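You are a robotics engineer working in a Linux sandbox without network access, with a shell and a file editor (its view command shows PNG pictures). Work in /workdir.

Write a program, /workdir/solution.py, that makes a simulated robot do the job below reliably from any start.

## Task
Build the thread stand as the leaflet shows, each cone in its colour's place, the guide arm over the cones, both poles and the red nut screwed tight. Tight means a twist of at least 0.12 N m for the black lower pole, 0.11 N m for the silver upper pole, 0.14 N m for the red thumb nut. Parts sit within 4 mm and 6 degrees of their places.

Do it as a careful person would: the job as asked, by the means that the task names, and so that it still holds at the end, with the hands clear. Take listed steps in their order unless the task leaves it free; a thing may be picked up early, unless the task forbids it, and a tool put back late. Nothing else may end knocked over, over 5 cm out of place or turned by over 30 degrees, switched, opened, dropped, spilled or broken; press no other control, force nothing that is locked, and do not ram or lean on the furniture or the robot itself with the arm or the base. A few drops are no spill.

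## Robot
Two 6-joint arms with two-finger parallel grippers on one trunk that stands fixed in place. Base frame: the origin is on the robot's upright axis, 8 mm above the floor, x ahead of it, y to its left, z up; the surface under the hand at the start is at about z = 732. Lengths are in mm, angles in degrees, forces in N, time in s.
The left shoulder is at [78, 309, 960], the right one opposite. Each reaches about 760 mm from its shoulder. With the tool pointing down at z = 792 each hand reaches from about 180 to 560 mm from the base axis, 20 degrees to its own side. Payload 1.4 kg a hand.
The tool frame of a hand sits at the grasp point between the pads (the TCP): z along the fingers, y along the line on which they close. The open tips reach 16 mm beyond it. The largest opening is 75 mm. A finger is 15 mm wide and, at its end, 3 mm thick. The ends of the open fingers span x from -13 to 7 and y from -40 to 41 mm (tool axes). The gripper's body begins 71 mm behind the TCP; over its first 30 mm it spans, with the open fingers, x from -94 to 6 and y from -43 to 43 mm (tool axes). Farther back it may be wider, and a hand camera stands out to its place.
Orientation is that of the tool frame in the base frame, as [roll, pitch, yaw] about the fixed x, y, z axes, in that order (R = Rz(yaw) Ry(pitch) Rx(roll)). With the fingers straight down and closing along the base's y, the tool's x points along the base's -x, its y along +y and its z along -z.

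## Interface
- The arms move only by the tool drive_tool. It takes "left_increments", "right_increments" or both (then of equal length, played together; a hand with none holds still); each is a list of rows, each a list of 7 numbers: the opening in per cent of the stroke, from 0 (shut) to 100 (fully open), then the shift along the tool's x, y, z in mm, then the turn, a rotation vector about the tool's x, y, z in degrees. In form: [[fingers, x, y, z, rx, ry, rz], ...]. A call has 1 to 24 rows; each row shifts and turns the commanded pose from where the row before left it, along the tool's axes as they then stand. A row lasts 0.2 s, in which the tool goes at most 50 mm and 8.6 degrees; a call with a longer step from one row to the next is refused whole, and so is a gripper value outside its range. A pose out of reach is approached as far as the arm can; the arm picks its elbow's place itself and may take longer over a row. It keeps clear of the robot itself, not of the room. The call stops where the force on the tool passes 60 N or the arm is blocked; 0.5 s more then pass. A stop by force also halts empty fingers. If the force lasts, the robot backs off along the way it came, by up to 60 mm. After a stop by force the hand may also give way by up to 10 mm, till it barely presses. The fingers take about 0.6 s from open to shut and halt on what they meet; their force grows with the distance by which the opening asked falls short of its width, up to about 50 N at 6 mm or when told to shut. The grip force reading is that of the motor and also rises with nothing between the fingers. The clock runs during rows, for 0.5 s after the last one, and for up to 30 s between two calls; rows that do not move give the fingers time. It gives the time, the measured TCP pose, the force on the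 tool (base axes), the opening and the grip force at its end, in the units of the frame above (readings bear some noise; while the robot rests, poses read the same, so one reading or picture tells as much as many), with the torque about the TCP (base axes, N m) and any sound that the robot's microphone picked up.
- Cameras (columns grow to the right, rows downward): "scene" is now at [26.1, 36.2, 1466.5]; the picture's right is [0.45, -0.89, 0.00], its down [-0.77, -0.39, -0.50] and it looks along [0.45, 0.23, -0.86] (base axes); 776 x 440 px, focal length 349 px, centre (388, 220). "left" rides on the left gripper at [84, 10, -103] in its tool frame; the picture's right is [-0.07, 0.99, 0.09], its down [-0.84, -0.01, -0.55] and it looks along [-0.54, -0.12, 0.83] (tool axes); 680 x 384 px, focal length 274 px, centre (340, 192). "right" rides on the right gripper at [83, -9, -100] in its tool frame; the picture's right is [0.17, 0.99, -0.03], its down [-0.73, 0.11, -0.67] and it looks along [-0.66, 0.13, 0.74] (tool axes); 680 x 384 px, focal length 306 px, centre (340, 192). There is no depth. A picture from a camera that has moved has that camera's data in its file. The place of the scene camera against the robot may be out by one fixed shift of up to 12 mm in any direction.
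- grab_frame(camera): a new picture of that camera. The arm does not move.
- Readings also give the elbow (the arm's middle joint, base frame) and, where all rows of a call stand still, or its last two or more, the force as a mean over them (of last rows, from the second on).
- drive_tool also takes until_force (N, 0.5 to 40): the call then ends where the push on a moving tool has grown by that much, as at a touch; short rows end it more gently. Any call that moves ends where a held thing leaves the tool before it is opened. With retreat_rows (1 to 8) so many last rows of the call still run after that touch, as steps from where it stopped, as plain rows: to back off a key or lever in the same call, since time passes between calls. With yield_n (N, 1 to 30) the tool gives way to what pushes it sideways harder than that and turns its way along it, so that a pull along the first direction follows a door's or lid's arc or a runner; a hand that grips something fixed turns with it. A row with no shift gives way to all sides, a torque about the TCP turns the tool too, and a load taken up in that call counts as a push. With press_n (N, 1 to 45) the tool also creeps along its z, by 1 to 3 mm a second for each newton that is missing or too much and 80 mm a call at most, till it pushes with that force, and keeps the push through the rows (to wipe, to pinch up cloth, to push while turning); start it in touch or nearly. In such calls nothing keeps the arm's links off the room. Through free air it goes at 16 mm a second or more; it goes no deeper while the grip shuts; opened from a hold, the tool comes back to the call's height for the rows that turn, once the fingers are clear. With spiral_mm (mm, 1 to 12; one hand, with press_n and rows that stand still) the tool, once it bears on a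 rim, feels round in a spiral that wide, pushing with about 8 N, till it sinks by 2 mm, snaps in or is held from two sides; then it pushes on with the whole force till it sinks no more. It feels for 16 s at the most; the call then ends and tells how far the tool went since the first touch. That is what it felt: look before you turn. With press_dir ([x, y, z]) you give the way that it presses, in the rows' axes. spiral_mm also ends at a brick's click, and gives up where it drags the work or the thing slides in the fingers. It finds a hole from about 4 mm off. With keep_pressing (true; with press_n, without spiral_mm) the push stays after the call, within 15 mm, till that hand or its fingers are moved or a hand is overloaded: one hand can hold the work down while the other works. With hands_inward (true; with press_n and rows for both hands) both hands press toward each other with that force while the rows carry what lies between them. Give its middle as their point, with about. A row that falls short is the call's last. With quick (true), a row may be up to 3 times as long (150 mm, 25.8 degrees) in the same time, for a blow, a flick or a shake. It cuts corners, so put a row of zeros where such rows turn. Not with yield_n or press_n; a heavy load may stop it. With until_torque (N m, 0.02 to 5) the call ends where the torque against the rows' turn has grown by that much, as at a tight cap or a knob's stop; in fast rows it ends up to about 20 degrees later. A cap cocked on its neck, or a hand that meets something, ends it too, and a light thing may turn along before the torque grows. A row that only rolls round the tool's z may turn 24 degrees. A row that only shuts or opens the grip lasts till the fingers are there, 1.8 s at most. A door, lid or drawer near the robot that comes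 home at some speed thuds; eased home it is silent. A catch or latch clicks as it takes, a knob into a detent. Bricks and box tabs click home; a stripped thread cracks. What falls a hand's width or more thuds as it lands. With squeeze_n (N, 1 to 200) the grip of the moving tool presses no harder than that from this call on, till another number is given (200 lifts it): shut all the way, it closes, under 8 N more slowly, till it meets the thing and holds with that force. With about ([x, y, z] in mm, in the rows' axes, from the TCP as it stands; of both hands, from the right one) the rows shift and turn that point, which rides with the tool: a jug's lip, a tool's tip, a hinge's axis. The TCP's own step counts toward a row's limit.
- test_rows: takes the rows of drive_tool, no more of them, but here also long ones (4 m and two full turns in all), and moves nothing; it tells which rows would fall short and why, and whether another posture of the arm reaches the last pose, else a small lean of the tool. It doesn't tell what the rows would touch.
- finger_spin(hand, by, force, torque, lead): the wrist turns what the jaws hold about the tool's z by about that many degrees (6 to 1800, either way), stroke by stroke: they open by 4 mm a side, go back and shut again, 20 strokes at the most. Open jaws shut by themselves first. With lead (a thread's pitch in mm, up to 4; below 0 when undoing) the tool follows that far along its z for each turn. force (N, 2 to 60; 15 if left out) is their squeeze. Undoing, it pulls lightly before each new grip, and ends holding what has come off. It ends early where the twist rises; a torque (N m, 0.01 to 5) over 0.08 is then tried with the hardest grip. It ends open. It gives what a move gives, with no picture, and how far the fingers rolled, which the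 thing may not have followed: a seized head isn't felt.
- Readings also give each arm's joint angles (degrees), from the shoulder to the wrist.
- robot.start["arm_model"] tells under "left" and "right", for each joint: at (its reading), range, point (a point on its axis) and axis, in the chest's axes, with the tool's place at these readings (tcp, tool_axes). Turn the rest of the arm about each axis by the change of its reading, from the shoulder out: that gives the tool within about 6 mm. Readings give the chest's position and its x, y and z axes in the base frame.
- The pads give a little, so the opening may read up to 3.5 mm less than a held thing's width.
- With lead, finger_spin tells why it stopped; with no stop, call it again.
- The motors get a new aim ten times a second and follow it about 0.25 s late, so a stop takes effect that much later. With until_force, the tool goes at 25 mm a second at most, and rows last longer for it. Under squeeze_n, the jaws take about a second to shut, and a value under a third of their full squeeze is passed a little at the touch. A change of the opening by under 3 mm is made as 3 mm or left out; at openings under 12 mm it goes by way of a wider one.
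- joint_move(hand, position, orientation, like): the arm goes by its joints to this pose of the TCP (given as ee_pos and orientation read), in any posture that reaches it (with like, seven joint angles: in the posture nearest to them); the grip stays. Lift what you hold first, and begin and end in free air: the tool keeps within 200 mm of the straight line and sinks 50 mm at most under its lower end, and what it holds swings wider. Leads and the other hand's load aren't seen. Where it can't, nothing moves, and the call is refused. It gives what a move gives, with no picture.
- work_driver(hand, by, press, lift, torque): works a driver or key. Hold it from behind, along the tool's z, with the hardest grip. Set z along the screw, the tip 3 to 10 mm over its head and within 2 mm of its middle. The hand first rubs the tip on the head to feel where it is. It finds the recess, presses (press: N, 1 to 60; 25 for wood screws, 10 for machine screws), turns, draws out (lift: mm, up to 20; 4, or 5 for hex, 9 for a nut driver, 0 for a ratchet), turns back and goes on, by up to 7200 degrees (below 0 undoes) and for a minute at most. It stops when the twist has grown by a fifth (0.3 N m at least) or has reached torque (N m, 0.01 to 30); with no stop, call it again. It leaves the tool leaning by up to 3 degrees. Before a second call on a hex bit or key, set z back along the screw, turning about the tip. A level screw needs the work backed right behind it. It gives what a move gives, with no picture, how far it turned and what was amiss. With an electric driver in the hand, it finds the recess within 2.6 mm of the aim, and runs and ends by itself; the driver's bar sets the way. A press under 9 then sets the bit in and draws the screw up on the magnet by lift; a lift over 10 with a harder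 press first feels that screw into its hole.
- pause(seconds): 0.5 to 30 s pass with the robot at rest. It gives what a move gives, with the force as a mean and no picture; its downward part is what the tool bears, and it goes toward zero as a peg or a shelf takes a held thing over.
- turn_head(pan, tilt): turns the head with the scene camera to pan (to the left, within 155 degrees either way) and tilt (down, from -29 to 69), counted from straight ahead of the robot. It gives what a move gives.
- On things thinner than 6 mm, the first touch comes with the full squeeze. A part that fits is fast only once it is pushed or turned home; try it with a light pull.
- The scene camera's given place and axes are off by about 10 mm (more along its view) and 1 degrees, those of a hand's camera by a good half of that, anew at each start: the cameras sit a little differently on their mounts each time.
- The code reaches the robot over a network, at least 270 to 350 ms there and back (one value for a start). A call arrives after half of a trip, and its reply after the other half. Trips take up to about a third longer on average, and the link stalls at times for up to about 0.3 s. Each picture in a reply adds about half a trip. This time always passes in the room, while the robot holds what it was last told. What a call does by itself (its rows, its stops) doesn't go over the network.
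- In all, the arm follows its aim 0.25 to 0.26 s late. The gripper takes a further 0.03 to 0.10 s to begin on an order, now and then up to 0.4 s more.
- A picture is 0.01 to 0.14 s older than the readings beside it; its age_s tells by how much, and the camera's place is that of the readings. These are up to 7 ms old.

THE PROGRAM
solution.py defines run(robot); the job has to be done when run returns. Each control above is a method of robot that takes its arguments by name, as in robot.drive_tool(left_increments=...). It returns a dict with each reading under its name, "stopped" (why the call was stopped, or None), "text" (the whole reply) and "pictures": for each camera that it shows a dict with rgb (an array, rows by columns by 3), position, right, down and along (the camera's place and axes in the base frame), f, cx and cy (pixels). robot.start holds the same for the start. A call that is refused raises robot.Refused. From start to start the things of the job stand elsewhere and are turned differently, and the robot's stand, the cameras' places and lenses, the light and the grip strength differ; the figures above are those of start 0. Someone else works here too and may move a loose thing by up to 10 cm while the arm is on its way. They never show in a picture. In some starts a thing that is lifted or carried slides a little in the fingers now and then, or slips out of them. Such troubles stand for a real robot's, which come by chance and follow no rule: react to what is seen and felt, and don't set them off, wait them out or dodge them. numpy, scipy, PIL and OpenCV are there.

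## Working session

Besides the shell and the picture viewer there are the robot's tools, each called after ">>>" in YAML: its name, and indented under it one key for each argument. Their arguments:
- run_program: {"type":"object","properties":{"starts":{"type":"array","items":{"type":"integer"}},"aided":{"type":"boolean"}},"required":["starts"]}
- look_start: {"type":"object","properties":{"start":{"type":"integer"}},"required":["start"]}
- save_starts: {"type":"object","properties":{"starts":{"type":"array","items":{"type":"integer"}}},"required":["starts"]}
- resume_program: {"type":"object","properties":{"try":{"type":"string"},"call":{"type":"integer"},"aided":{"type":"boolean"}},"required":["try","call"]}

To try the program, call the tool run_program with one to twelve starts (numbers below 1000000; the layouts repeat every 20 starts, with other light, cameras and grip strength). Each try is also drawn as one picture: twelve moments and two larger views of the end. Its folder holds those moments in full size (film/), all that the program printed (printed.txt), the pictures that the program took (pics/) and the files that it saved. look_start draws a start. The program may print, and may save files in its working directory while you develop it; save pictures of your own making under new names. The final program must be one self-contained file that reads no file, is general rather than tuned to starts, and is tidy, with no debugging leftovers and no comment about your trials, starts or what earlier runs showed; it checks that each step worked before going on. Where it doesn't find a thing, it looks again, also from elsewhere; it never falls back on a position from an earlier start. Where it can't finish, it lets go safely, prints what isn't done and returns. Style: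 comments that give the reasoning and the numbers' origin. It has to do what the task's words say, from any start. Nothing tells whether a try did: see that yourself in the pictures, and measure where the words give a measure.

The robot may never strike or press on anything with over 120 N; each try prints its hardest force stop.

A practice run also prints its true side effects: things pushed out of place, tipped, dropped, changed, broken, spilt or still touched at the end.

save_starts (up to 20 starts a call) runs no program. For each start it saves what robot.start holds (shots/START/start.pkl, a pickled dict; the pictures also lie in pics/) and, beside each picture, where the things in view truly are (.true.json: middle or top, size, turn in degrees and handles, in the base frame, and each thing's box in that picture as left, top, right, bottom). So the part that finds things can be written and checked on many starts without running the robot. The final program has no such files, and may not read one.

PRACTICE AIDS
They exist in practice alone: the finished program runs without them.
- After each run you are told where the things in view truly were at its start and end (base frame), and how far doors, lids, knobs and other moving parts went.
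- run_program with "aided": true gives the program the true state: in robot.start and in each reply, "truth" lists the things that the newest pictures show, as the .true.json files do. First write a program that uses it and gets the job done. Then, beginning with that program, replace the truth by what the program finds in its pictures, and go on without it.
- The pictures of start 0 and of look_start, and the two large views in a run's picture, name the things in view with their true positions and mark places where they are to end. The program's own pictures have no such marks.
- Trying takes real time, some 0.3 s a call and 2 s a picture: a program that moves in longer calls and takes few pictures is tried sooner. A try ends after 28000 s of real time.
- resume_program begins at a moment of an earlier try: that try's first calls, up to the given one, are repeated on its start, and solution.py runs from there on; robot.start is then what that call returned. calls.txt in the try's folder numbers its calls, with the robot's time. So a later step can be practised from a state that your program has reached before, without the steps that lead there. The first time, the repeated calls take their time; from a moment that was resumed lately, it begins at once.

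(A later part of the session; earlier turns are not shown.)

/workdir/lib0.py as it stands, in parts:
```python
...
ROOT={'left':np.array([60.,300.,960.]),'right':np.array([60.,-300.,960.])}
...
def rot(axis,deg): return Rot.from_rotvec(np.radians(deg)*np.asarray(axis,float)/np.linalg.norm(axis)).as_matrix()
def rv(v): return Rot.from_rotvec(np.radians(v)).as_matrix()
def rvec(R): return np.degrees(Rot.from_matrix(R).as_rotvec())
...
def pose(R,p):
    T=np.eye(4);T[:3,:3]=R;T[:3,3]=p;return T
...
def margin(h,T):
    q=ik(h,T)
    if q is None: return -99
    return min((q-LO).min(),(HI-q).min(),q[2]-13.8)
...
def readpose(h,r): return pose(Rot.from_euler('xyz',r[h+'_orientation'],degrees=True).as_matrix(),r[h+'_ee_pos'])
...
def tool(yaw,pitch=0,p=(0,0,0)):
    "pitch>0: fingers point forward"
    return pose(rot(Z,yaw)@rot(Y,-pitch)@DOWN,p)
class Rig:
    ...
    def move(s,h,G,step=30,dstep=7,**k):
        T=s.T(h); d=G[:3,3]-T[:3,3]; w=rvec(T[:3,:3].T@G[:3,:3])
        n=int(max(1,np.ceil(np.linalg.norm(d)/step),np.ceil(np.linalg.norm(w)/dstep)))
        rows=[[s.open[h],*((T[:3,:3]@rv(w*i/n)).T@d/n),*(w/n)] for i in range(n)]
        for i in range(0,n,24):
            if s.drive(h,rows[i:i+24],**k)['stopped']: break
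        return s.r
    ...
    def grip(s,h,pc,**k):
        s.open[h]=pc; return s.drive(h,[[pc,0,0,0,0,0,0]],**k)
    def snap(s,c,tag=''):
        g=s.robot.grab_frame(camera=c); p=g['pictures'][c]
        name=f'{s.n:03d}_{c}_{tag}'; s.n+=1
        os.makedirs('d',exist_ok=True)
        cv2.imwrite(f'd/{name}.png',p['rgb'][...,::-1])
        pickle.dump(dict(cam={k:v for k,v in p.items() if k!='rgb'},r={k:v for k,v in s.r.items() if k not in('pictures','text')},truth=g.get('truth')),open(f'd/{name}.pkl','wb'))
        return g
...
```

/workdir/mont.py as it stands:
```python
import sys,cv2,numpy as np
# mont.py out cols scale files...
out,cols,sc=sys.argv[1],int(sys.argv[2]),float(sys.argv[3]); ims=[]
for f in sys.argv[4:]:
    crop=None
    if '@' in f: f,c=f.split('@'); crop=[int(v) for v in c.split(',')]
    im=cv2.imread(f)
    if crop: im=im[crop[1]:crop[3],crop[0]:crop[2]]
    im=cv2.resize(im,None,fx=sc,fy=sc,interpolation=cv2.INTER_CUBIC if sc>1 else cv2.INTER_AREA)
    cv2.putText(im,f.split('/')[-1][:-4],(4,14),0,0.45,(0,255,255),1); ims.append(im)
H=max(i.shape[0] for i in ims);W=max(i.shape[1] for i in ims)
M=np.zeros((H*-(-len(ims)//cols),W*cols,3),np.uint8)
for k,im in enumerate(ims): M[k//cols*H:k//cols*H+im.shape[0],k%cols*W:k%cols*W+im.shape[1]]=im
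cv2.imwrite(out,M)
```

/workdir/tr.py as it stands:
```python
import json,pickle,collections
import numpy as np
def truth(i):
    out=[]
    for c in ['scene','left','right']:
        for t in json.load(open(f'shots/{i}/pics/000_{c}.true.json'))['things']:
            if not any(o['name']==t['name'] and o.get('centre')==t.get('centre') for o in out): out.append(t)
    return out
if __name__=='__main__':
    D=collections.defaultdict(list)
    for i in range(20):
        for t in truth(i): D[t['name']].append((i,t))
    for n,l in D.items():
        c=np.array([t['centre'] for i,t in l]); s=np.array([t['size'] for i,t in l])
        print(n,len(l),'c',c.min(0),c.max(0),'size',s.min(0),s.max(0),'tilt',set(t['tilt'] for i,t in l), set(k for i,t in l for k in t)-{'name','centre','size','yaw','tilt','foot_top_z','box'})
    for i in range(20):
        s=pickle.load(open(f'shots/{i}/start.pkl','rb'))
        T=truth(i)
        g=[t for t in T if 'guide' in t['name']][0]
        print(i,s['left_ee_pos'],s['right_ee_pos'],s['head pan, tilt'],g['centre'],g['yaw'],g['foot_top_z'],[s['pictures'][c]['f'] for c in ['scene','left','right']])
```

View /workdir/v/a.png

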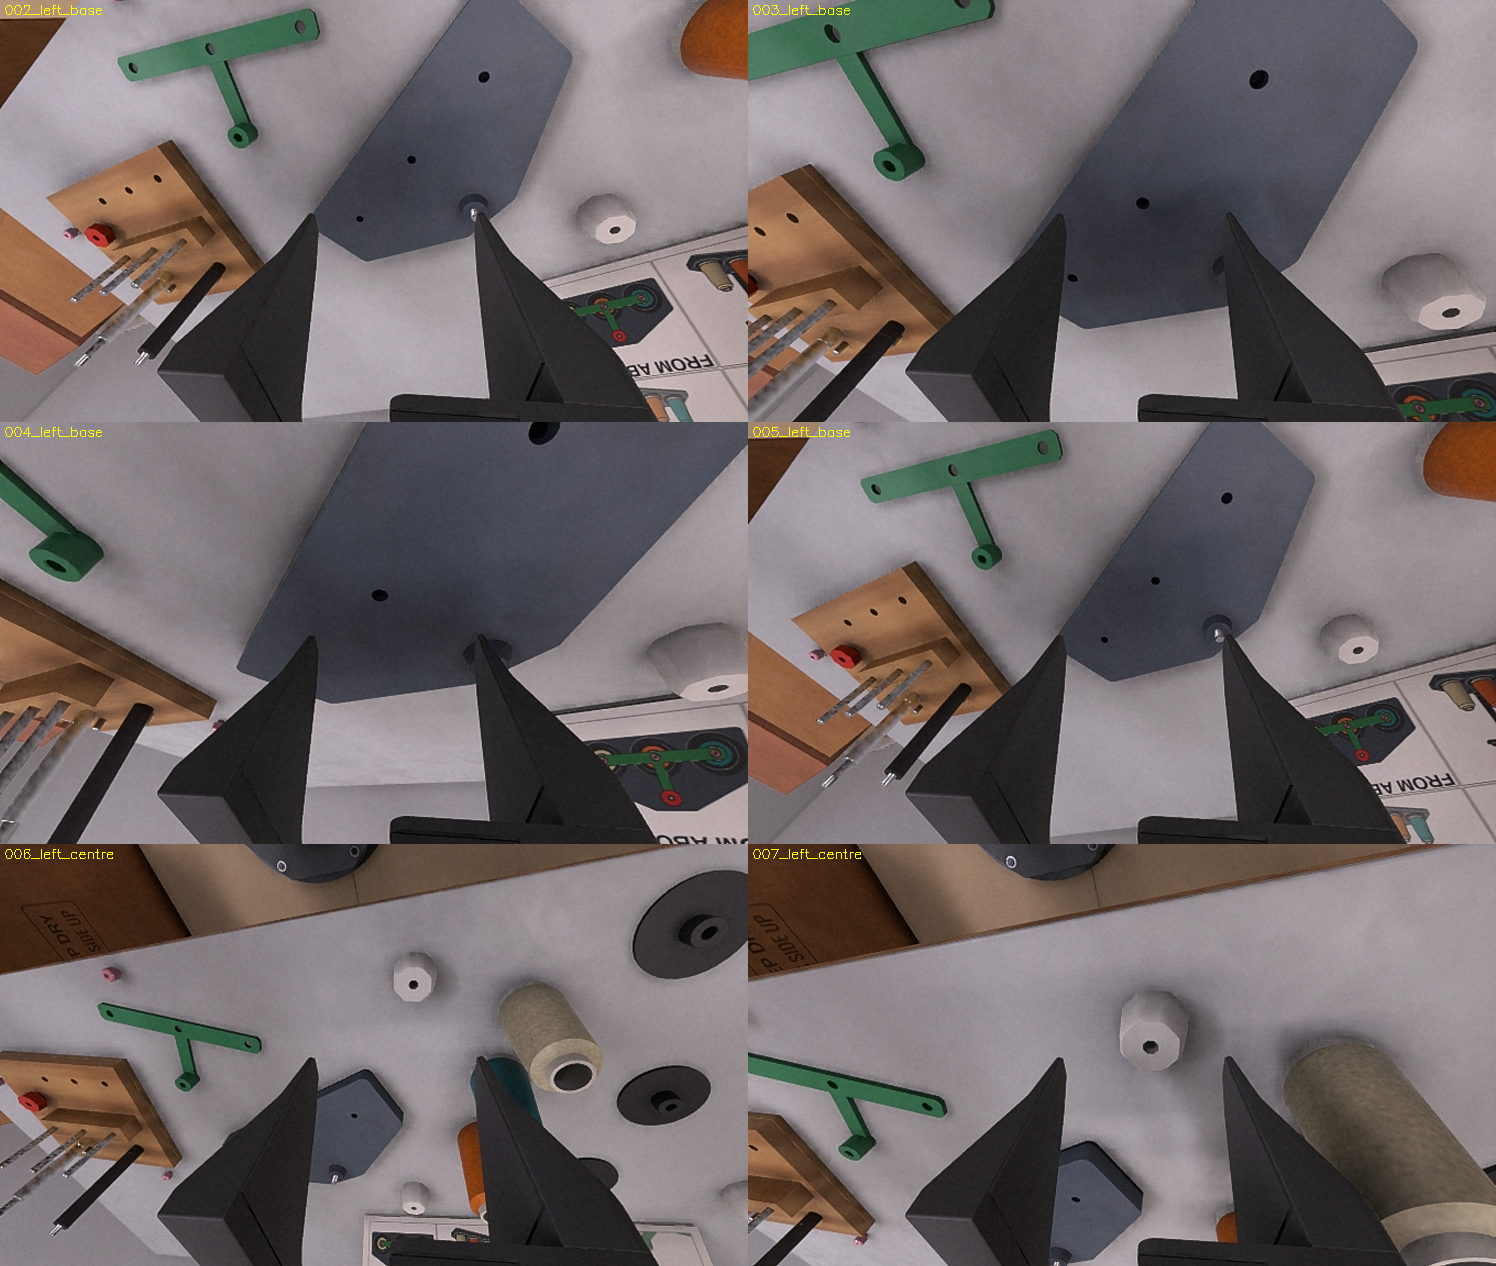

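>>> save_starts:
  starts: [20,21,27,31,36,40]

```text
shots/20: start.pkl, pics/000_scene.true.json, pics/000_right.true.json, pics/000_left.true.json
shots/21: start.pkl, pics/000_scene.true.json, pics/000_right.true.json, pics/000_left.true.json
shots/27: start.pkl, pics/000_scene.true.json, pics/000_right.true.json, pics/000_left.true.json
shots/31: start.pkl, pics/000_scene.true.json, pics/000_right.true.json, pics/000_left.true.json
shots/36: start.pkl, pics/000_scene.true.json, pics/000_right.true.json, pics/000_left.true.json
shots/40: start.pkl, pics/000_scene.true.json, pics/000_right.true.json, pics/000_left.true.json
```

```bash
cd /workdir; sed -i 's/    im=cv2.imread(f)/    import glob; f=sorted(glob.glob(f))[0]; im=cv2.imread(f)/' mont.py; python3 - <<'E'
from tr import *
for i in [0,20,40,1,21,7,27,11,31,16,36]:
    T=truth(i); g=lambda n:[t for t in T if n in t['name']]
    s=pickle.load(open(f'shots/{i}/start.pkl','rb'))
    print(i,g('guide')[0]['size'],g('guide')[0]['centre'],g('teal')[0]['centre'],[(t['centre'],t['tilt']) for t in g('eyelet')],s['left_ee_pos'],s['pictures']['left']['f'],s['pictures']['left']['position'])
E
cd runs/003_start0/d; python3 /workdir/mont.py /workdir/v/a.png 2 3.5 014*.png@230,50,420,310 013*.png@150,40,340,300
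```

```text
0 [195.0, 95.0, 19.0] [390.0, 30.0, 741.0] [412.0, 394.0, 784.0] [([638.0, -120.0, 739.0], 0), ([440.0, -313.0, 739.0], 0), ([288.0, -6.0, 739.0], 0)] [277.9, 436.6, 1008.4] 274.5 [ 193.6  445.6 1110.9]
20 [195.0, 95.0, 19.0] [390.0, 30.0, 741.0] [412.0, 394.0, 784.0] [([638.0, -120.0, 739.0], 0), ([440.0, -313.0, 739.0], 0), ([288.0, -6.0, 739.0], 0)] [279.7, 439.3, 956.0] 267.3 [ 196.6  444.3 1056. ]
40 [195.0, 95.0, 19.0] [390.0, 30.0, 741.0] [412.0, 394.0, 784.0] [([638.0, -120.0, 739.0], 0), ([440.0, -313.0, 739.0], 0), ([288.0, -6.0, 739.0], 0)] [277.2, 436.1, 983.6] 302.4 [ 195.1  438.8 1082.7]
1 [192.0, 93.0, 19.0] [329.0, 194.0, 742.0] [276.0, 382.0, 784.0] [([591.0, 38.0, 739.0], 0), ([369.0, 13.0, 739.0], 0), ([316.0, -72.0, 739.0], 0)] [272.7, 450.1, 954.9] 274.4 [ 189.9  462.5 1058.2]
21 [192.0, 93.0, 19.0] [329.0, 194.0, 742.0] [276.0, 382.0, 784.0] [([591.0, 38.0, 739.0], 0), ([369.0, 13.0, 739.0], 0), ([316.0, -72.0, 739.0], 0)] [272.1, 448.8, 990.1] 265.9 [ 191.8  459.9 1094.3]
7 [200.0, 97.0, 20.0] [397.0, 75.0, 740.0] [551.0, 660.0, 784.0] [([410.0, 29.0, 737.0], 180), ([338.0, -146.0, 737.0], 0), ([636.0, -104.0, 737.0], 0)] [278.0, 436.3, 1003.4] 264.4 [ 199.9  437.2 1103.7]
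27 [200.0, 97.0, 20.0] [397.0, 75.0, 740.0] [551.0, 660.0, 784.0] [([432.0, 35.0, 737.0], 54), ([338.0, -146.0, 737.0], 0)] [350.1, 489.0, 955.2] 307.2 [ 266.9  498.  1054.5]
11 [192.0, 93.0, 19.0] [290.0, -33.0, 754.0] [274.0, 391.0, 796.0] [([439.0, -240.0, 751.0], 0), ([236.0, 9.0, 756.0], 0), ([567.0, -61.0, 751.0], 0)] [307.7, 376.4, 992.4] 288.8 [ 220.9  379.5 1095.8]
31 [192.0, 93.0, 19.0] [290.0, -33.0, 754.0] [274.0, 391.0, 796.0] [([439.0, -240.0, 751.0], 0), ([236.0, 9.0, 756.0], 0), ([567.0, -61.0, 751.0], 0)] [306.1, 375.5, 964.6] 272.8 [ 228.1  383.4 1067. ]
16 [192.0, 93.0, 19.0] [308.0, 3.0, 747.0] [474.0, 324.0, 789.0] [([301.0, 1.0, 749.0], 0), ([431.0, -440.0, 744.0], 0), ([352.0, -146.0, 744.0], 0)] [313.0, 357.5, 980.5] 325.7 [ 229.4  369.8 1084.1]
36 [192.0, 93.0, 19.0] [308.0, 3.0, 747.0] [474.0, 324.0, 789.0] [([301.0, 1.0, 749.0], 0), ([431.0, -440.0, 744.0], 0), ([352.0, -146.0, 744.0], 0)] [313.3, 357.3, 956.8] 295.1 [ 235.8  367.3 1057.8]
```

View /workdir/v/a.png

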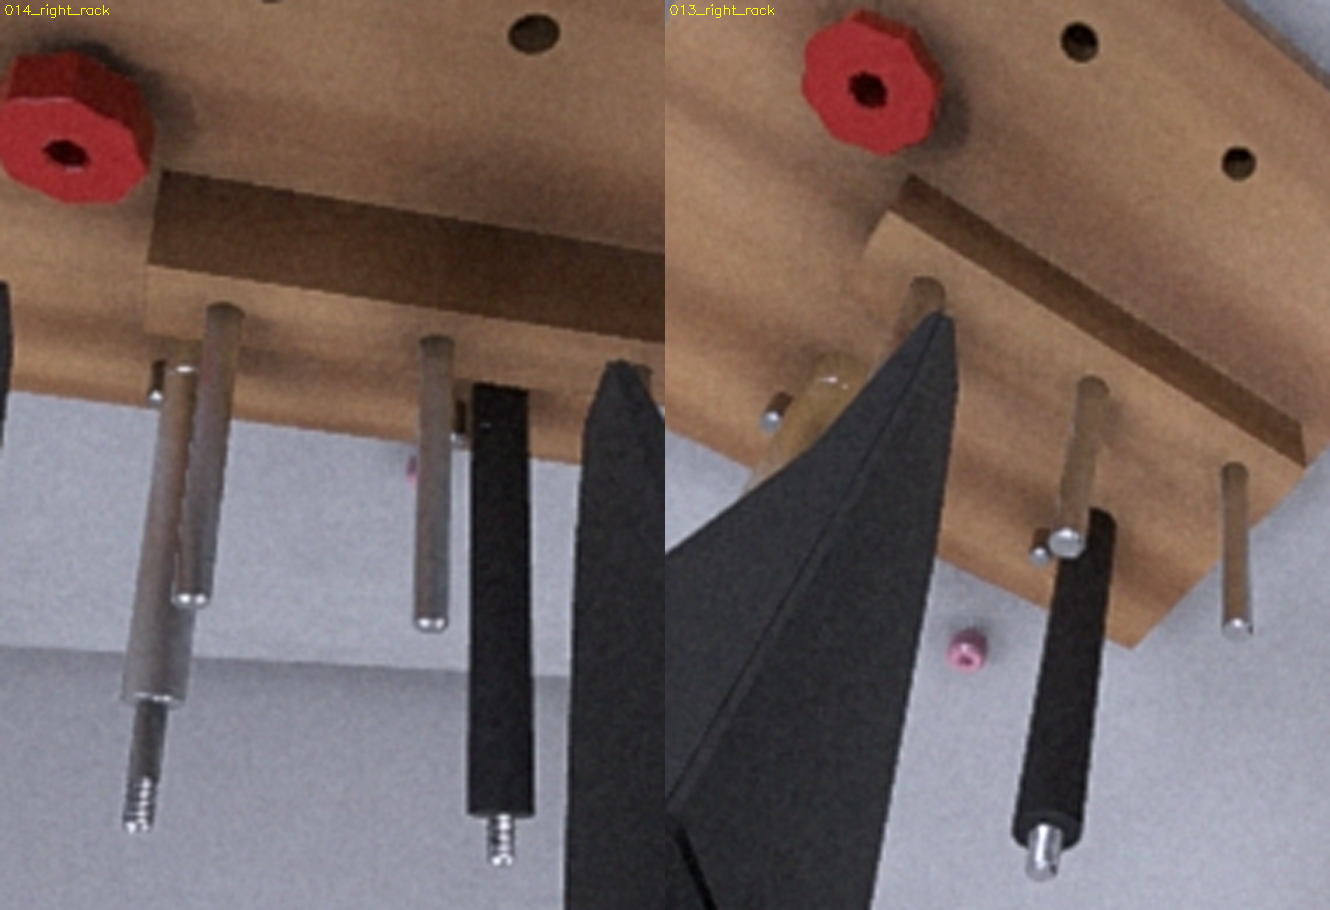

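```bash
cd /workdir; cat > solution.py <<'E'
import sys; sys.path.insert(0,'/workdir')
from lib0 import *
def run(robot):
    g=Rig(robot); rng=np.random.default_rng(0)
    def see(h,G,tag):
        if margin(h,G)<3: return False
        g.move(h,G); g.move(h,G); g.snap(h,tag); return True
    # fingers against the wall
    for h,y in (('left',250),('right',-150)):
        g.move(h,tool(-10 if h=='left' else 0,50,[450,y-100*(h=='left'),1100]))
        for pc in (100,75,50,30,15,0):
            g.grip(h,pc); g.snap(h,'fing')
        g.grip(h,100)
    g.move('left',tool(60,20,[200,560,1020])); g.move('right',tool(-60,20,[200,-560,1020]))
    g.snap('scene','s')
    for pan,tilt in ((0,55),(-20,60),(15,55)):
        g.r=robot.turn_head(pan=pan,tilt=tilt); g.snap('scene','s')
    g.move('left',tool(0,20,[330,300,1020]))
    for h,box in (('left',([330,0,880],[600,330,1020])),('right',([300,-250,930],[560,120,1020]))):
        if h=='right':
            g.move('left',tool(0,20,[330,300,1020]));g.move('left',tool(60,20,[200,560,1020])); g.move('right',tool(0,20,[330,-300,1020]))
        n=0
        while n<45:
            p=rng.uniform(*box); phi=np.degrees(np.arctan2(p[1]-ROOT[h][1],p[0]-60))
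            pitch=rng.uniform(-15,35)
            G=tool(phi+rng.uniform(-75,75),pitch,p); G[:3,:3]=G[:3,:3]@rot(X,rng.uniform(-12,12))
            T=g.T(h); w=rvec(T[:3,:3].T@G[:3,:3])
            if min(margin(h,pose(T[:3,:3]@rv(w*f),T[:3,3]*(1-f)+f*p)) for f in np.linspace(.1,1,10))<3: continue
            n+=see(h,G,'rnd')
    h='right'
    g.move(h,tool(30,15,[380,-50,950]))
    for yaw,pitch,p in ((45,10,[390,30,850]),(45,0,[380,30,800]),(90,0,[380,30,820]),(0,0,[380,30,820]),(45,25,[420,25,790]),(45,25,[288,-6,765]),(45,0,[288,-6,765]),(45,35,[270,-24,760]),(0,0,[300,-100,850]),(0,20,[420,-215,810]),(0,0,[420,-215,810]),(0,20,[400,-180,930]),(0,45,[490,-160,930]),(30,40,[530,-190,925]),(-10,40,[540,-120,925]),(0,15,[330,-300,1000])):
        see(h,tool(yaw,pitch,p),'close')
    h='left'
    g.move(h,tool(0,20,[330,300,1000]))
    for yaw,pitch,p in ((-10,10,[480,200,900]),(-10,15,[540,195,820]),(-40,30,[555,200,800]),(20,30,[555,200,800]),(30,10,[510,160,790]),(30,40,[480,150,800]),(0,30,[560,230,880]),(20,30,[615,295,800]),(0,30,[560,230,900]),(0,10,[337,400,900]),(0,30,[337,410,870]),(0,45,[290,400,870]),(0,20,[280,310,870]),(0,20,[295,300,785]),(0,35,[280,300,780]),(0,20,[280,310,900]),(40,20,[260,515,900]),(40,20,[270,515,775]),(40,35,[255,505,770]),(40,20,[260,515,950])):
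        see(h,tool(yaw,pitch,p),'close')
E
```

```text
(no output)
```

>>> run_program:
  starts: [0,20,40]

```text
start 0: the program ran to its end; ended at 589 s after 421 calls; force stops 0; side effects: none; picture: runs/005_start0/film.png
truly, at the start (base frame, mm): steel spindle middle [493.0, -98.0, 792.0], turned -142.0 degrees; black cone dish middle [275.0, 515.0, 740.0], turned 13.0 degrees; white cone centre middle [302.0, 310.0, 746.0], turned 131.0 degrees; teal thread cone middle [412.0, 394.0, 784.0], turned -138.0 degrees; steel spindle middle [491.0, -145.0, 792.0], turned 8.0 degrees; black cone dish middle [434.0, 552.0, 740.0], turned -176.0 degrees; white cone centre middle [626.0, 305.0, 746.0], turned 83.0 degrees; orange thread cone middle [499.0, 386.0, 784.0], turned 168.0 degrees; steel spindle middle [489.0, -193.0, 792.0], turned -153.0 degrees; black cone dish middle [568.0, 515.0, 740.0], turned 115.0 degrees; white cone centre middle [572.0, 684.0, 746.0], turned 36.0 degrees; cream thread cone middle [337.0, 412.0, 784.0], turned -96.0 degrees; green guide arm middle [390.0, 30.0, 741.0], turned -104.0 degrees; pink thread eyelet middle [638.0, -120.0, 739.0], turned 45.0 degrees; pink thread eyelet middle [440.0, -313.0, 739.0], turned -61.0 degrees; pink thread eyelet middle [288.0, -6.0, 739.0], turned 115.0 degrees
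truly, at the end (base frame, mm): steel spindle middle [493.0, -98.0, 792.0], turned -142.0 degrees; black cone dish middle [275.0, 515.0, 740.0], turned 13.0 degrees; white cone centre middle [302.0, 310.0, 746.0], turned 131.0 degrees; teal thread cone middle [412.0, 394.0, 784.0], turned -138.0 degrees; steel spindle middle [491.0, -145.0, 792.0], turned 8.0 degrees; black cone dish middle [434.0, 552.0, 740.0], turned -176.0 degrees; white cone centre middle [626.0, 305.0, 746.0], turned 83.0 degrees; orange thread cone middle [499.0, 386.0, 784.0], turned 168.0 degrees; steel spindle middle [489.0, -193.0, 792.0], turned -153.0 degrees; black cone dish middle [568.0, 515.0, 740.0], turned 115.0 degrees; white cone centre middle [572.0, 684.0, 746.0], turned 36.0 degrees; cream thread cone middle [337.0, 412.0, 784.0], turned -96.0 degrees; green guide arm middle [390.0, 30.0, 741.0], turned -104.0 degrees; pink thread eyelet middle [638.0, -120.0, 739.0], turned 45.0 degrees; pink thread eyelet middle [440.0, -313.0, 739.0], turned -61.0 degrees; pink thread eyelet middle [288.0, -6.0, 739.0], turned 115.0 degrees

start 20: the program ran to its end; ended at 551 s after 421 calls; force stops 0; side effects: none; picture: runs/005_start20/film.png
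truly, at the start (base frame, mm): steel spindle middle [493.0, -98.0, 792.0], turned -142.0 degrees; black cone dish middle [275.0, 515.0, 740.0], turned 13.0 degrees; white cone centre middle [302.0, 310.0, 746.0], turned 131.0 degrees; teal thread cone middle [412.0, 394.0, 784.0], turned -138.0 degrees; steel spindle middle [491.0, -145.0, 792.0], turned 8.0 degrees; black cone dish middle [434.0, 552.0, 740.0], turned -176.0 degrees; white cone centre middle [626.0, 305.0, 746.0], turned 83.0 degrees; orange thread cone middle [499.0, 386.0, 784.0], turned 168.0 degrees; steel spindle middle [489.0, -193.0, 792.0], turned -153.0 degrees; black cone dish middle [568.0, 515.0, 740.0], turned 115.0 degrees; white cone centre middle [572.0, 684.0, 746.0], turned 36.0 degrees; cream thread cone middle [337.0, 412.0, 784.0], turned -96.0 degrees; green guide arm middle [390.0, 30.0, 741.0], turned -104.0 degrees; pink thread eyelet middle [638.0, -120.0, 739.0], turned 45.0 degrees; pink thread eyelet middle [440.0, -313.0, 739.0], turned -61.0 degrees; pink thread eyelet middle [288.0, -6.0, 739.0], turned 115.0 degrees
truly, at the end (base frame, mm): steel spindle middle [493.0, -98.0, 792.0], turned -142.0 degrees; black cone dish middle [275.0, 515.0, 740.0], turned 13.0 degrees; white cone centre middle [302.0, 310.0, 746.0], turned 131.0 degrees; teal thread cone middle [412.0, 394.0, 784.0], turned -138.0 degrees; steel spindle middle [491.0, -145.0, 792.0], turned 8.0 degrees; black cone dish middle [434.0, 552.0, 740.0], turned -176.0 degrees; white cone centre middle [626.0, 305.0, 746.0], turned 83.0 degrees; orange thread cone middle [499.0, 386.0, 784.0], turned 168.0 degrees; steel spindle middle [489.0, -193.0, 792.0], turned -153.0 degrees; black cone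 dish middle [568.0, 515.0, 740.0], turned 115.0 degrees; white cone centre middle [572.0, 684.0, 746.0], turned 36.0 degrees; cream thread cone middle [337.0, 412.0, 784.0], turned -96.0 degrees; green guide arm middle [390.0, 30.0, 741.0], turned -104.0 degrees; pink thread eyelet middle [440.0, -313.0, 739.0], turned -61.0 degrees; pink thread eyelet middle [288.0, -6.0, 739.0], turned 115.0 degrees; black lower pole middle [552.0, -115.0, 818.0], turned 167.0 degrees

start 40: the program ran to its end; ended at 558 s after 421 calls; force stops 0; side effects: none; picture: runs/005_start40/film.png
truly, at the start (base frame, mm): steel spindle middle [493.0, -98.0, 792.0], turned -142.0 degrees; black cone dish middle [275.0, 515.0, 740.0], turned 13.0 degrees; white cone centre middle [302.0, 310.0, 746.0], turned 131.0 degrees; teal thread cone middle [412.0, 394.0, 784.0], turned -138.0 degrees; steel spindle middle [491.0, -145.0, 792.0], turned 8.0 degrees; black cone dish middle [434.0, 552.0, 740.0], turned -176.0 degrees; white cone centre middle [626.0, 305.0, 746.0], turned 83.0 degrees; orange thread cone middle [499.0, 386.0, 784.0], turned 168.0 degrees; steel spindle middle [489.0, -193.0, 792.0], turned -153.0 degrees; black cone dish middle [568.0, 515.0, 740.0], turned 115.0 degrees; white cone centre middle [572.0, 684.0, 746.0], turned 36.0 degrees; cream thread cone middle [337.0, 412.0, 784.0], turned -96.0 degrees; green guide arm middle [390.0, 30.0, 741.0], turned -104.0 degrees; pink thread eyelet middle [638.0, -120.0, 739.0], turned 45.0 degrees; pink thread eyelet middle [440.0, -313.0, 739.0], turned -61.0 degrees; pink thread eyelet middle [288.0, -6.0, 739.0], turned 115.0 degrees
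truly, at the end (base frame, mm): steel spindle middle [493.0, -98.0, 792.0], turned -142.0 degrees; black cone dish middle [275.0, 515.0, 740.0], turned 13.0 degrees; white cone centre middle [302.0, 310.0, 746.0], turned 131.0 degrees; teal thread cone middle [412.0, 394.0, 784.0], turned -138.0 degrees; steel spindle middle [491.0, -145.0, 792.0], turned 8.0 degrees; black cone dish middle [434.0, 552.0, 740.0], turned -176.0 degrees; white cone centre middle [626.0, 305.0, 746.0], turned 83.0 degrees; orange thread cone middle [499.0, 386.0, 784.0], turned 168.0 degrees; steel spindle middle [489.0, -193.0, 792.0], turned -153.0 degrees; black cone dish middle [568.0, 515.0, 740.0], turned 115.0 degrees; white cone centre middle [572.0, 684.0, 746.0], turned 36.0 degrees; cream thread cone middle [337.0, 412.0, 784.0], turned -96.0 degrees; green guide arm middle [390.0, 30.0, 741.0], turned -104.0 degrees; pink thread eyelet middle [440.0, -313.0, 739.0], turned -61.0 degrees; pink thread eyelet middle [288.0, -6.0, 739.0], turned 115.0 degrees; black lower pole middle [552.0, -115.0, 818.0], turned 167.0 degrees
```

```bash
cd /workdir; cat > ld.py <<'E'
from lib0 import *
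import glob
def load(f):
    f=sorted(glob.glob(f))[0][:-4]; d=pickle.load(open(f+'.pkl','rb')); c=d['cam']; c['rgb']=cv2.imread(f+'.png')[...,::-1].copy()
    R=np.array([c['right'],c['down'],c['along']]).T; u,_,v=np.linalg.svd(R); d['C']=pose(u@v,c['position']); d['name']=f.split('/')[-1]; d['h']=d['name'].split('_')[1]
    return d
def proj(c,C,P):
    q=(np.asarray(P,float)-C[:3,3])@C[:3,:3]; return q[...,:2]/q[...,2:]*c['f']+[c['cx']-.5,c['cy']-.5]
E
python3 - <<'E'
from ld import *
outs=[]
for f,(x,y,yaw),z in (('runs/005_start0/d/015_scene*',(529,178,-60),752),('runs/005_start0/d/014_scene*',(492,-169,-93),753),('runs/005_start0/d/013_scene*',(390,30,-104),737)):
    d=load(f); u,v=np.meshgrid(np.arange(-150,150,.5),np.arange(100,-100,-.5)); R=rot(Z,yaw)
    P=np.stack([u,v,0*u],-1)@R.T+[x,y,z]; m=proj(d['cam'],d['C'],P).astype(np.float32)
    im=cv2.remap(d['cam']['rgb'][...,::-1],m,None,cv2.INTER_CUBIC)
    for a in range(-140,150,20):
        for b in range(-80,100,20): cv2.circle(im,(300+2*a,200-2*b),1,(0,255,255) if a and b else (0,0,255),-1)
    outs.append(im)
cv2.imwrite('v/a.png',np.hstack(outs))
E
cd runs/005_start0/d; ls | grep close | grep png | tr '\n' ' '; python3 /workdir/mont.py /workdir/v/b.png 3 0.8 000*.png 002*.png 005*.png 006*.png 009*.png 011*.png
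```

```text
106_right_close.png 107_right_close.png 108_right_close.png 109_right_close.png 110_right_close.png 111_right_close.png 112_right_close.png 113_right_close.png 114_right_close.png 115_right_close.png 116_right_close.png 117_right_close.png 118_right_close.png 119_right_close.png 120_right_close.png 121_right_close.png 122_left_close.png 123_left_close.png 124_left_close.png 125_left_close.png 126_left_close.png 127_left_close.png 128_left_close.png 129_left_close.png 130_left_close.png 131_left_close.png 132_left_close.png 133_left_close.png 134_left_close.png 135_left_close.png 136_left_close.png 137_left_close.png 138_left_close.png 139_left_close.png 140_left_close.png 141_left_close.png 
```

View /workdir/v/a.png

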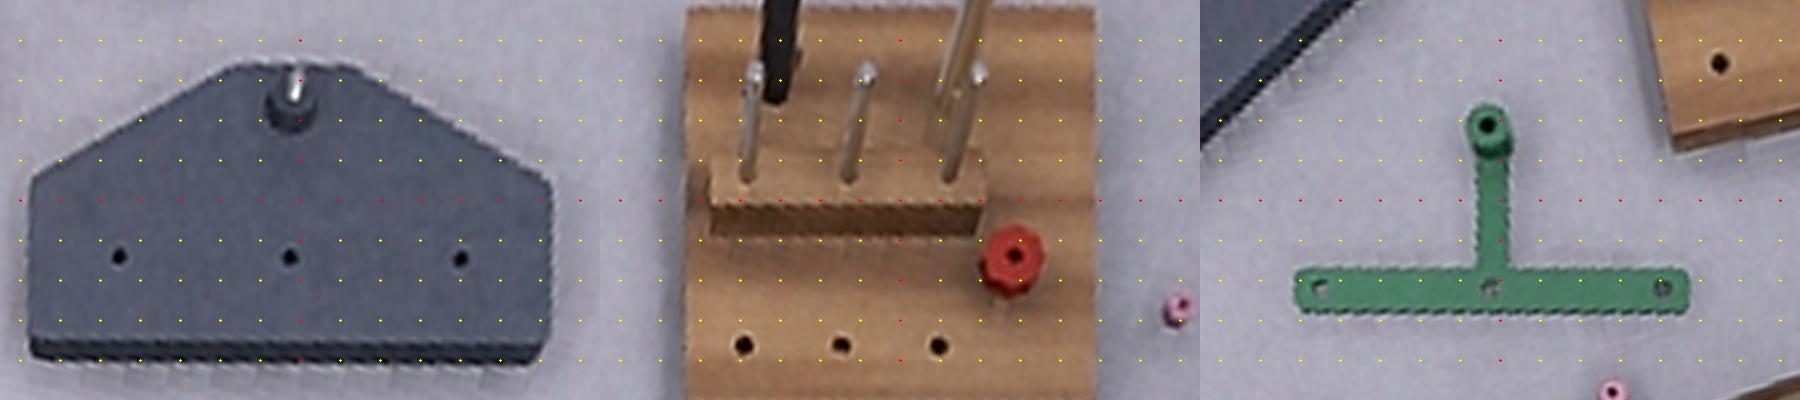

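View /workdir/v/b.png

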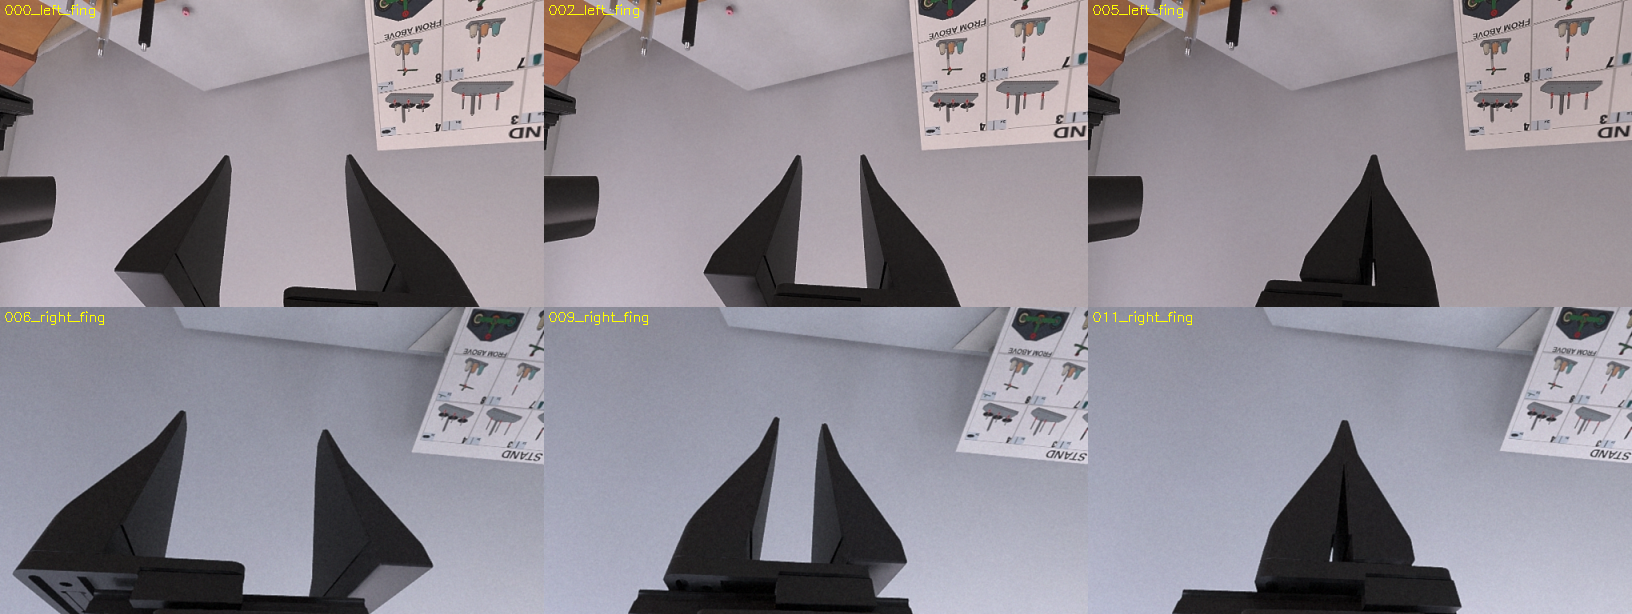

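```bash
cd /workdir/runs/005_start0/d; C=220,50,480,270; python3 /workdir/mont.py /workdir/v/a.png 4 1.7 110*.png@$C 113*.png@$C 115*.png@$C 119*.png@$C 120*.png@$C 124*.png@$C 125*.png@$C 129*.png@$C 132*.png@220,0,480,220 133*.png@220,0,480,220 136*.png@$C 140*.png@$C
cd /workdir; cat > solution.py <<'E'
import sys; sys.path.insert(0,'/workdir')
from lib0 import *
def run(robot):
    g=Rig(robot)
    g.move('right',tool(0,20,[380,-120,1000]))
    g.move('left',tool(-75,50,[330,150,1060]))
    for pc in (100,0):
        g.grip('right',pc)
        for yaw,pitch in ((0,20),(45,20),(90,20),(90,60),(-45,20),(-80,20)):
            G=tool(yaw,pitch,[380,-80,1000]); print(margin('right',G)); g.move('right',G); g.snap('left','side')
E
```

```text
(no output)
```

View /workdir/v/a.png

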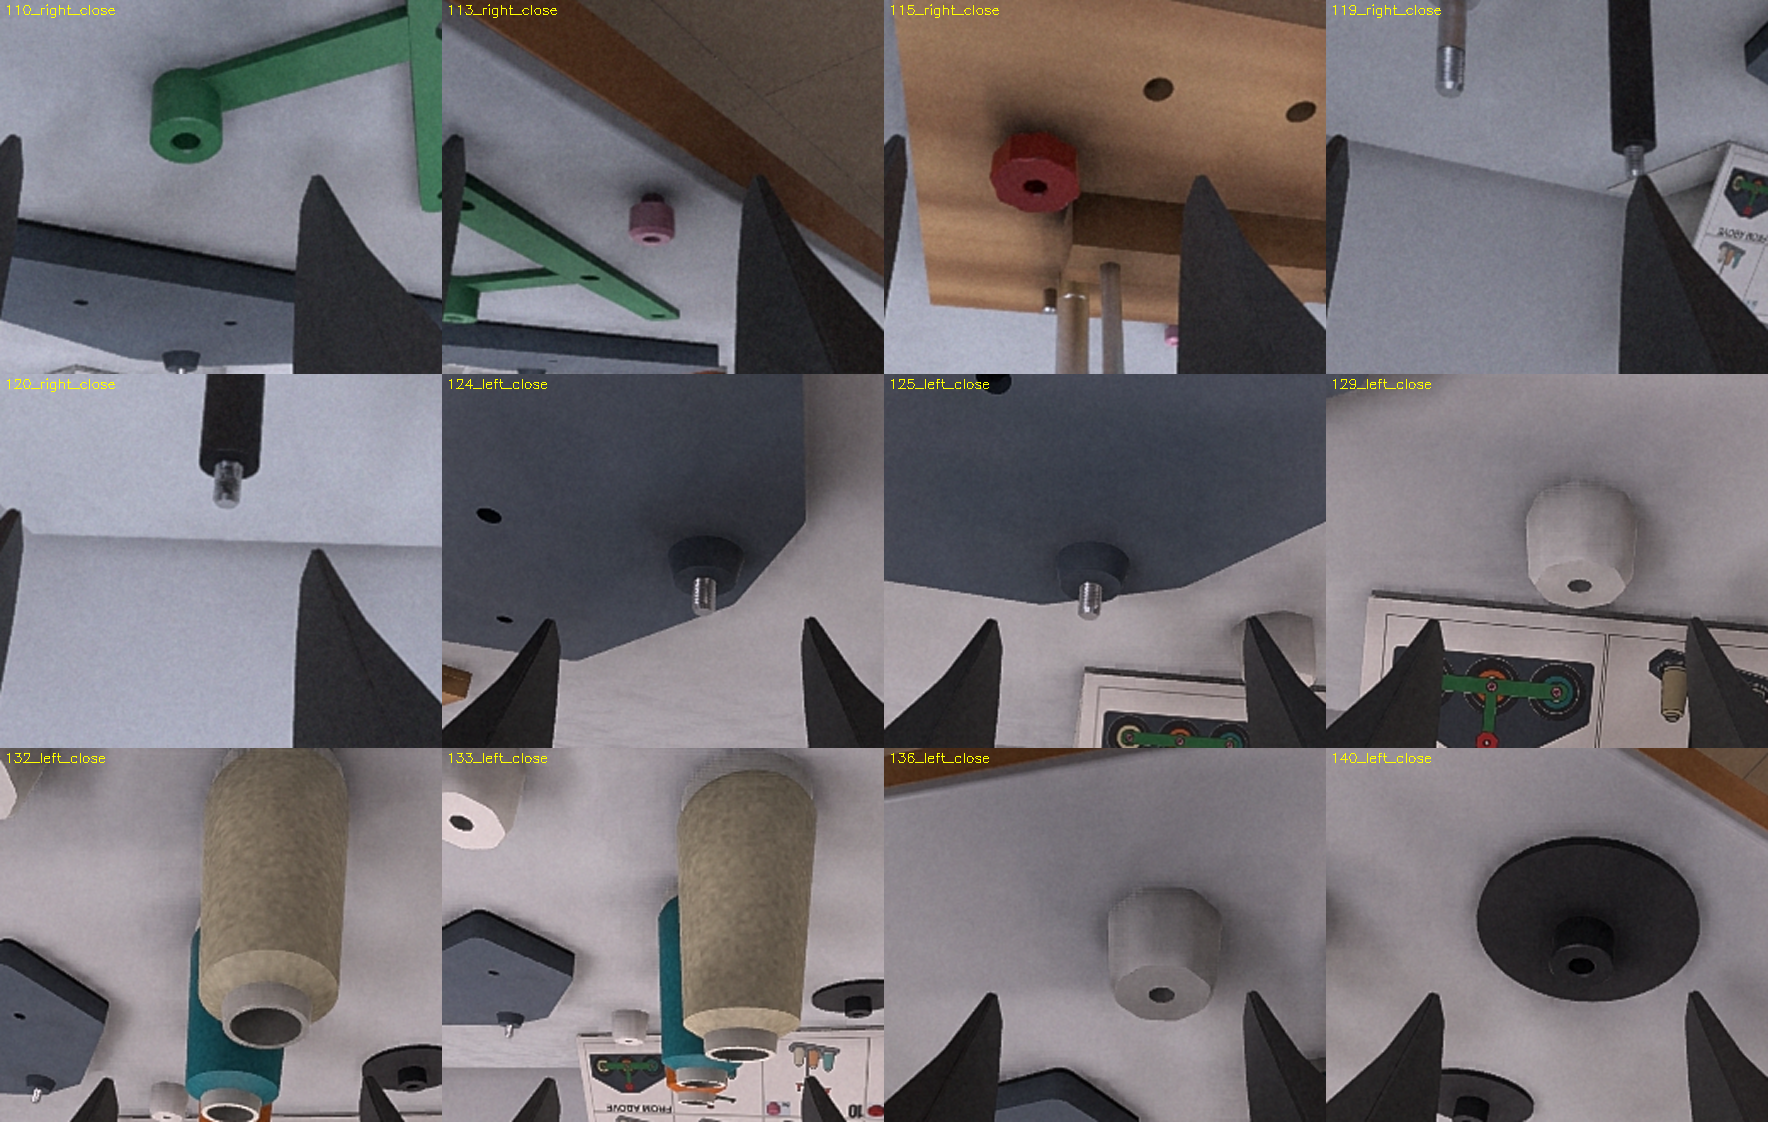

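>>> run_program:
  starts: [0]
  aided: true

```text
start 0: the program ran to its end; ended at 45 s after 28 calls; force stops 0; side effects: none; picture: runs/006_start0/film.png
truly, at the start (base frame, mm): steel spindle middle [493.0, -98.0, 792.0], turned -142.0 degrees; black cone dish middle [275.0, 515.0, 740.0], turned 13.0 degrees; white cone centre middle [302.0, 310.0, 746.0], turned 131.0 degrees; teal thread cone middle [412.0, 394.0, 784.0], turned -138.0 degrees; steel spindle middle [491.0, -145.0, 792.0], turned 8.0 degrees; black cone dish middle [434.0, 552.0, 740.0], turned -176.0 degrees; white cone centre middle [626.0, 305.0, 746.0], turned 83.0 degrees; orange thread cone middle [499.0, 386.0, 784.0], turned 168.0 degrees; steel spindle middle [489.0, -193.0, 792.0], turned -153.0 degrees; black cone dish middle [568.0, 515.0, 740.0], turned 115.0 degrees; white cone centre middle [572.0, 684.0, 746.0], turned 36.0 degrees; cream thread cone middle [337.0, 412.0, 784.0], turned -96.0 degrees; green guide arm middle [390.0, 30.0, 741.0], turned -104.0 degrees; pink thread eyelet middle [638.0, -120.0, 739.0], turned 45.0 degrees; pink thread eyelet middle [440.0, -313.0, 739.0], turned -61.0 degrees; pink thread eyelet middle [288.0, -6.0, 739.0], turned 115.0 degrees
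truly, at the end (base frame, mm): steel spindle middle [493.0, -98.0, 792.0], turned -142.0 degrees; black cone dish middle [275.0, 515.0, 740.0], turned 13.0 degrees; white cone centre middle [302.0, 310.0, 746.0], turned 131.0 degrees; teal thread cone middle [412.0, 394.0, 784.0], turned -138.0 degrees; steel spindle middle [491.0, -145.0, 792.0], turned 8.0 degrees; black cone dish middle [434.0, 552.0, 740.0], turned -176.0 degrees; orange thread cone middle [499.0, 386.0, 784.0], turned 168.0 degrees; steel spindle middle [489.0, -193.0, 792.0], turned -153.0 degrees; black cone dish middle [568.0, 515.0, 740.0], turned 115.0 degrees; white cone centre middle [572.0, 684.0, 746.0], turned 36.0 degrees; cream thread cone middle [337.0, 412.0, 784.0], turned -96.0 degrees; green guide arm middle [390.0, 30.0, 741.0], turned -104.0 degrees; pink thread eyelet middle [638.0, -120.0, 739.0], turned 45.0 degrees; pink thread eyelet middle [440.0, -313.0, 739.0], turned -61.0 degrees; pink thread eyelet middle [288.0, -6.0, 739.0], turned 115.0 degrees; black lower pole middle [552.0, -115.0, 818.0], turned 167.0 degrees
20.865687955312964
24.903686783390953
14.166612546739799
32.09815455696382
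3.959627780212827
-11.728991183211434
20.865687955312964
24.903686783390953
14.166612546739799
32.09815455696382
3.959627780212827
-11.728991183211434
```

```bash
cd /workdir; python3 - <<'E'
from ld import *
outs=[]
for f,ax in (('000',0),('006',0),('002',1),('008',1)):
    d=load(f'runs/006_start0/d/{f}*'); T=readpose('right',d['r'])
    u,v=np.meshgrid(np.arange(-140,140,.6),np.arange(-260,40,.6))
    P=(np.stack([u,0*u+(0 if f=='006' else 0),v],-1) if ax==0 else np.stack([0*u-44,u,v],-1))@T[:3,:3].T+T[:3,3]; m=proj(d['cam'],d['C'],P).astype(np.float32)
    im=cv2.remap(d['cam']['rgb'][...,::-1],m,None,cv2.INTER_CUBIC); im=(255*(im/255.)**.6).astype(np.uint8)
    for a in range(-140,141,20):
        for b in range(-260,41,20): cv2.circle(im,(int((a+140)/.6),int((b+260)/.6)),1,(0,255,255) if a%100 and b%100 else (0,0,255),-1)
    outs.append(im)
cv2.imwrite('v/a.png',np.hstack(outs))
E
```

```text
(no output)
```

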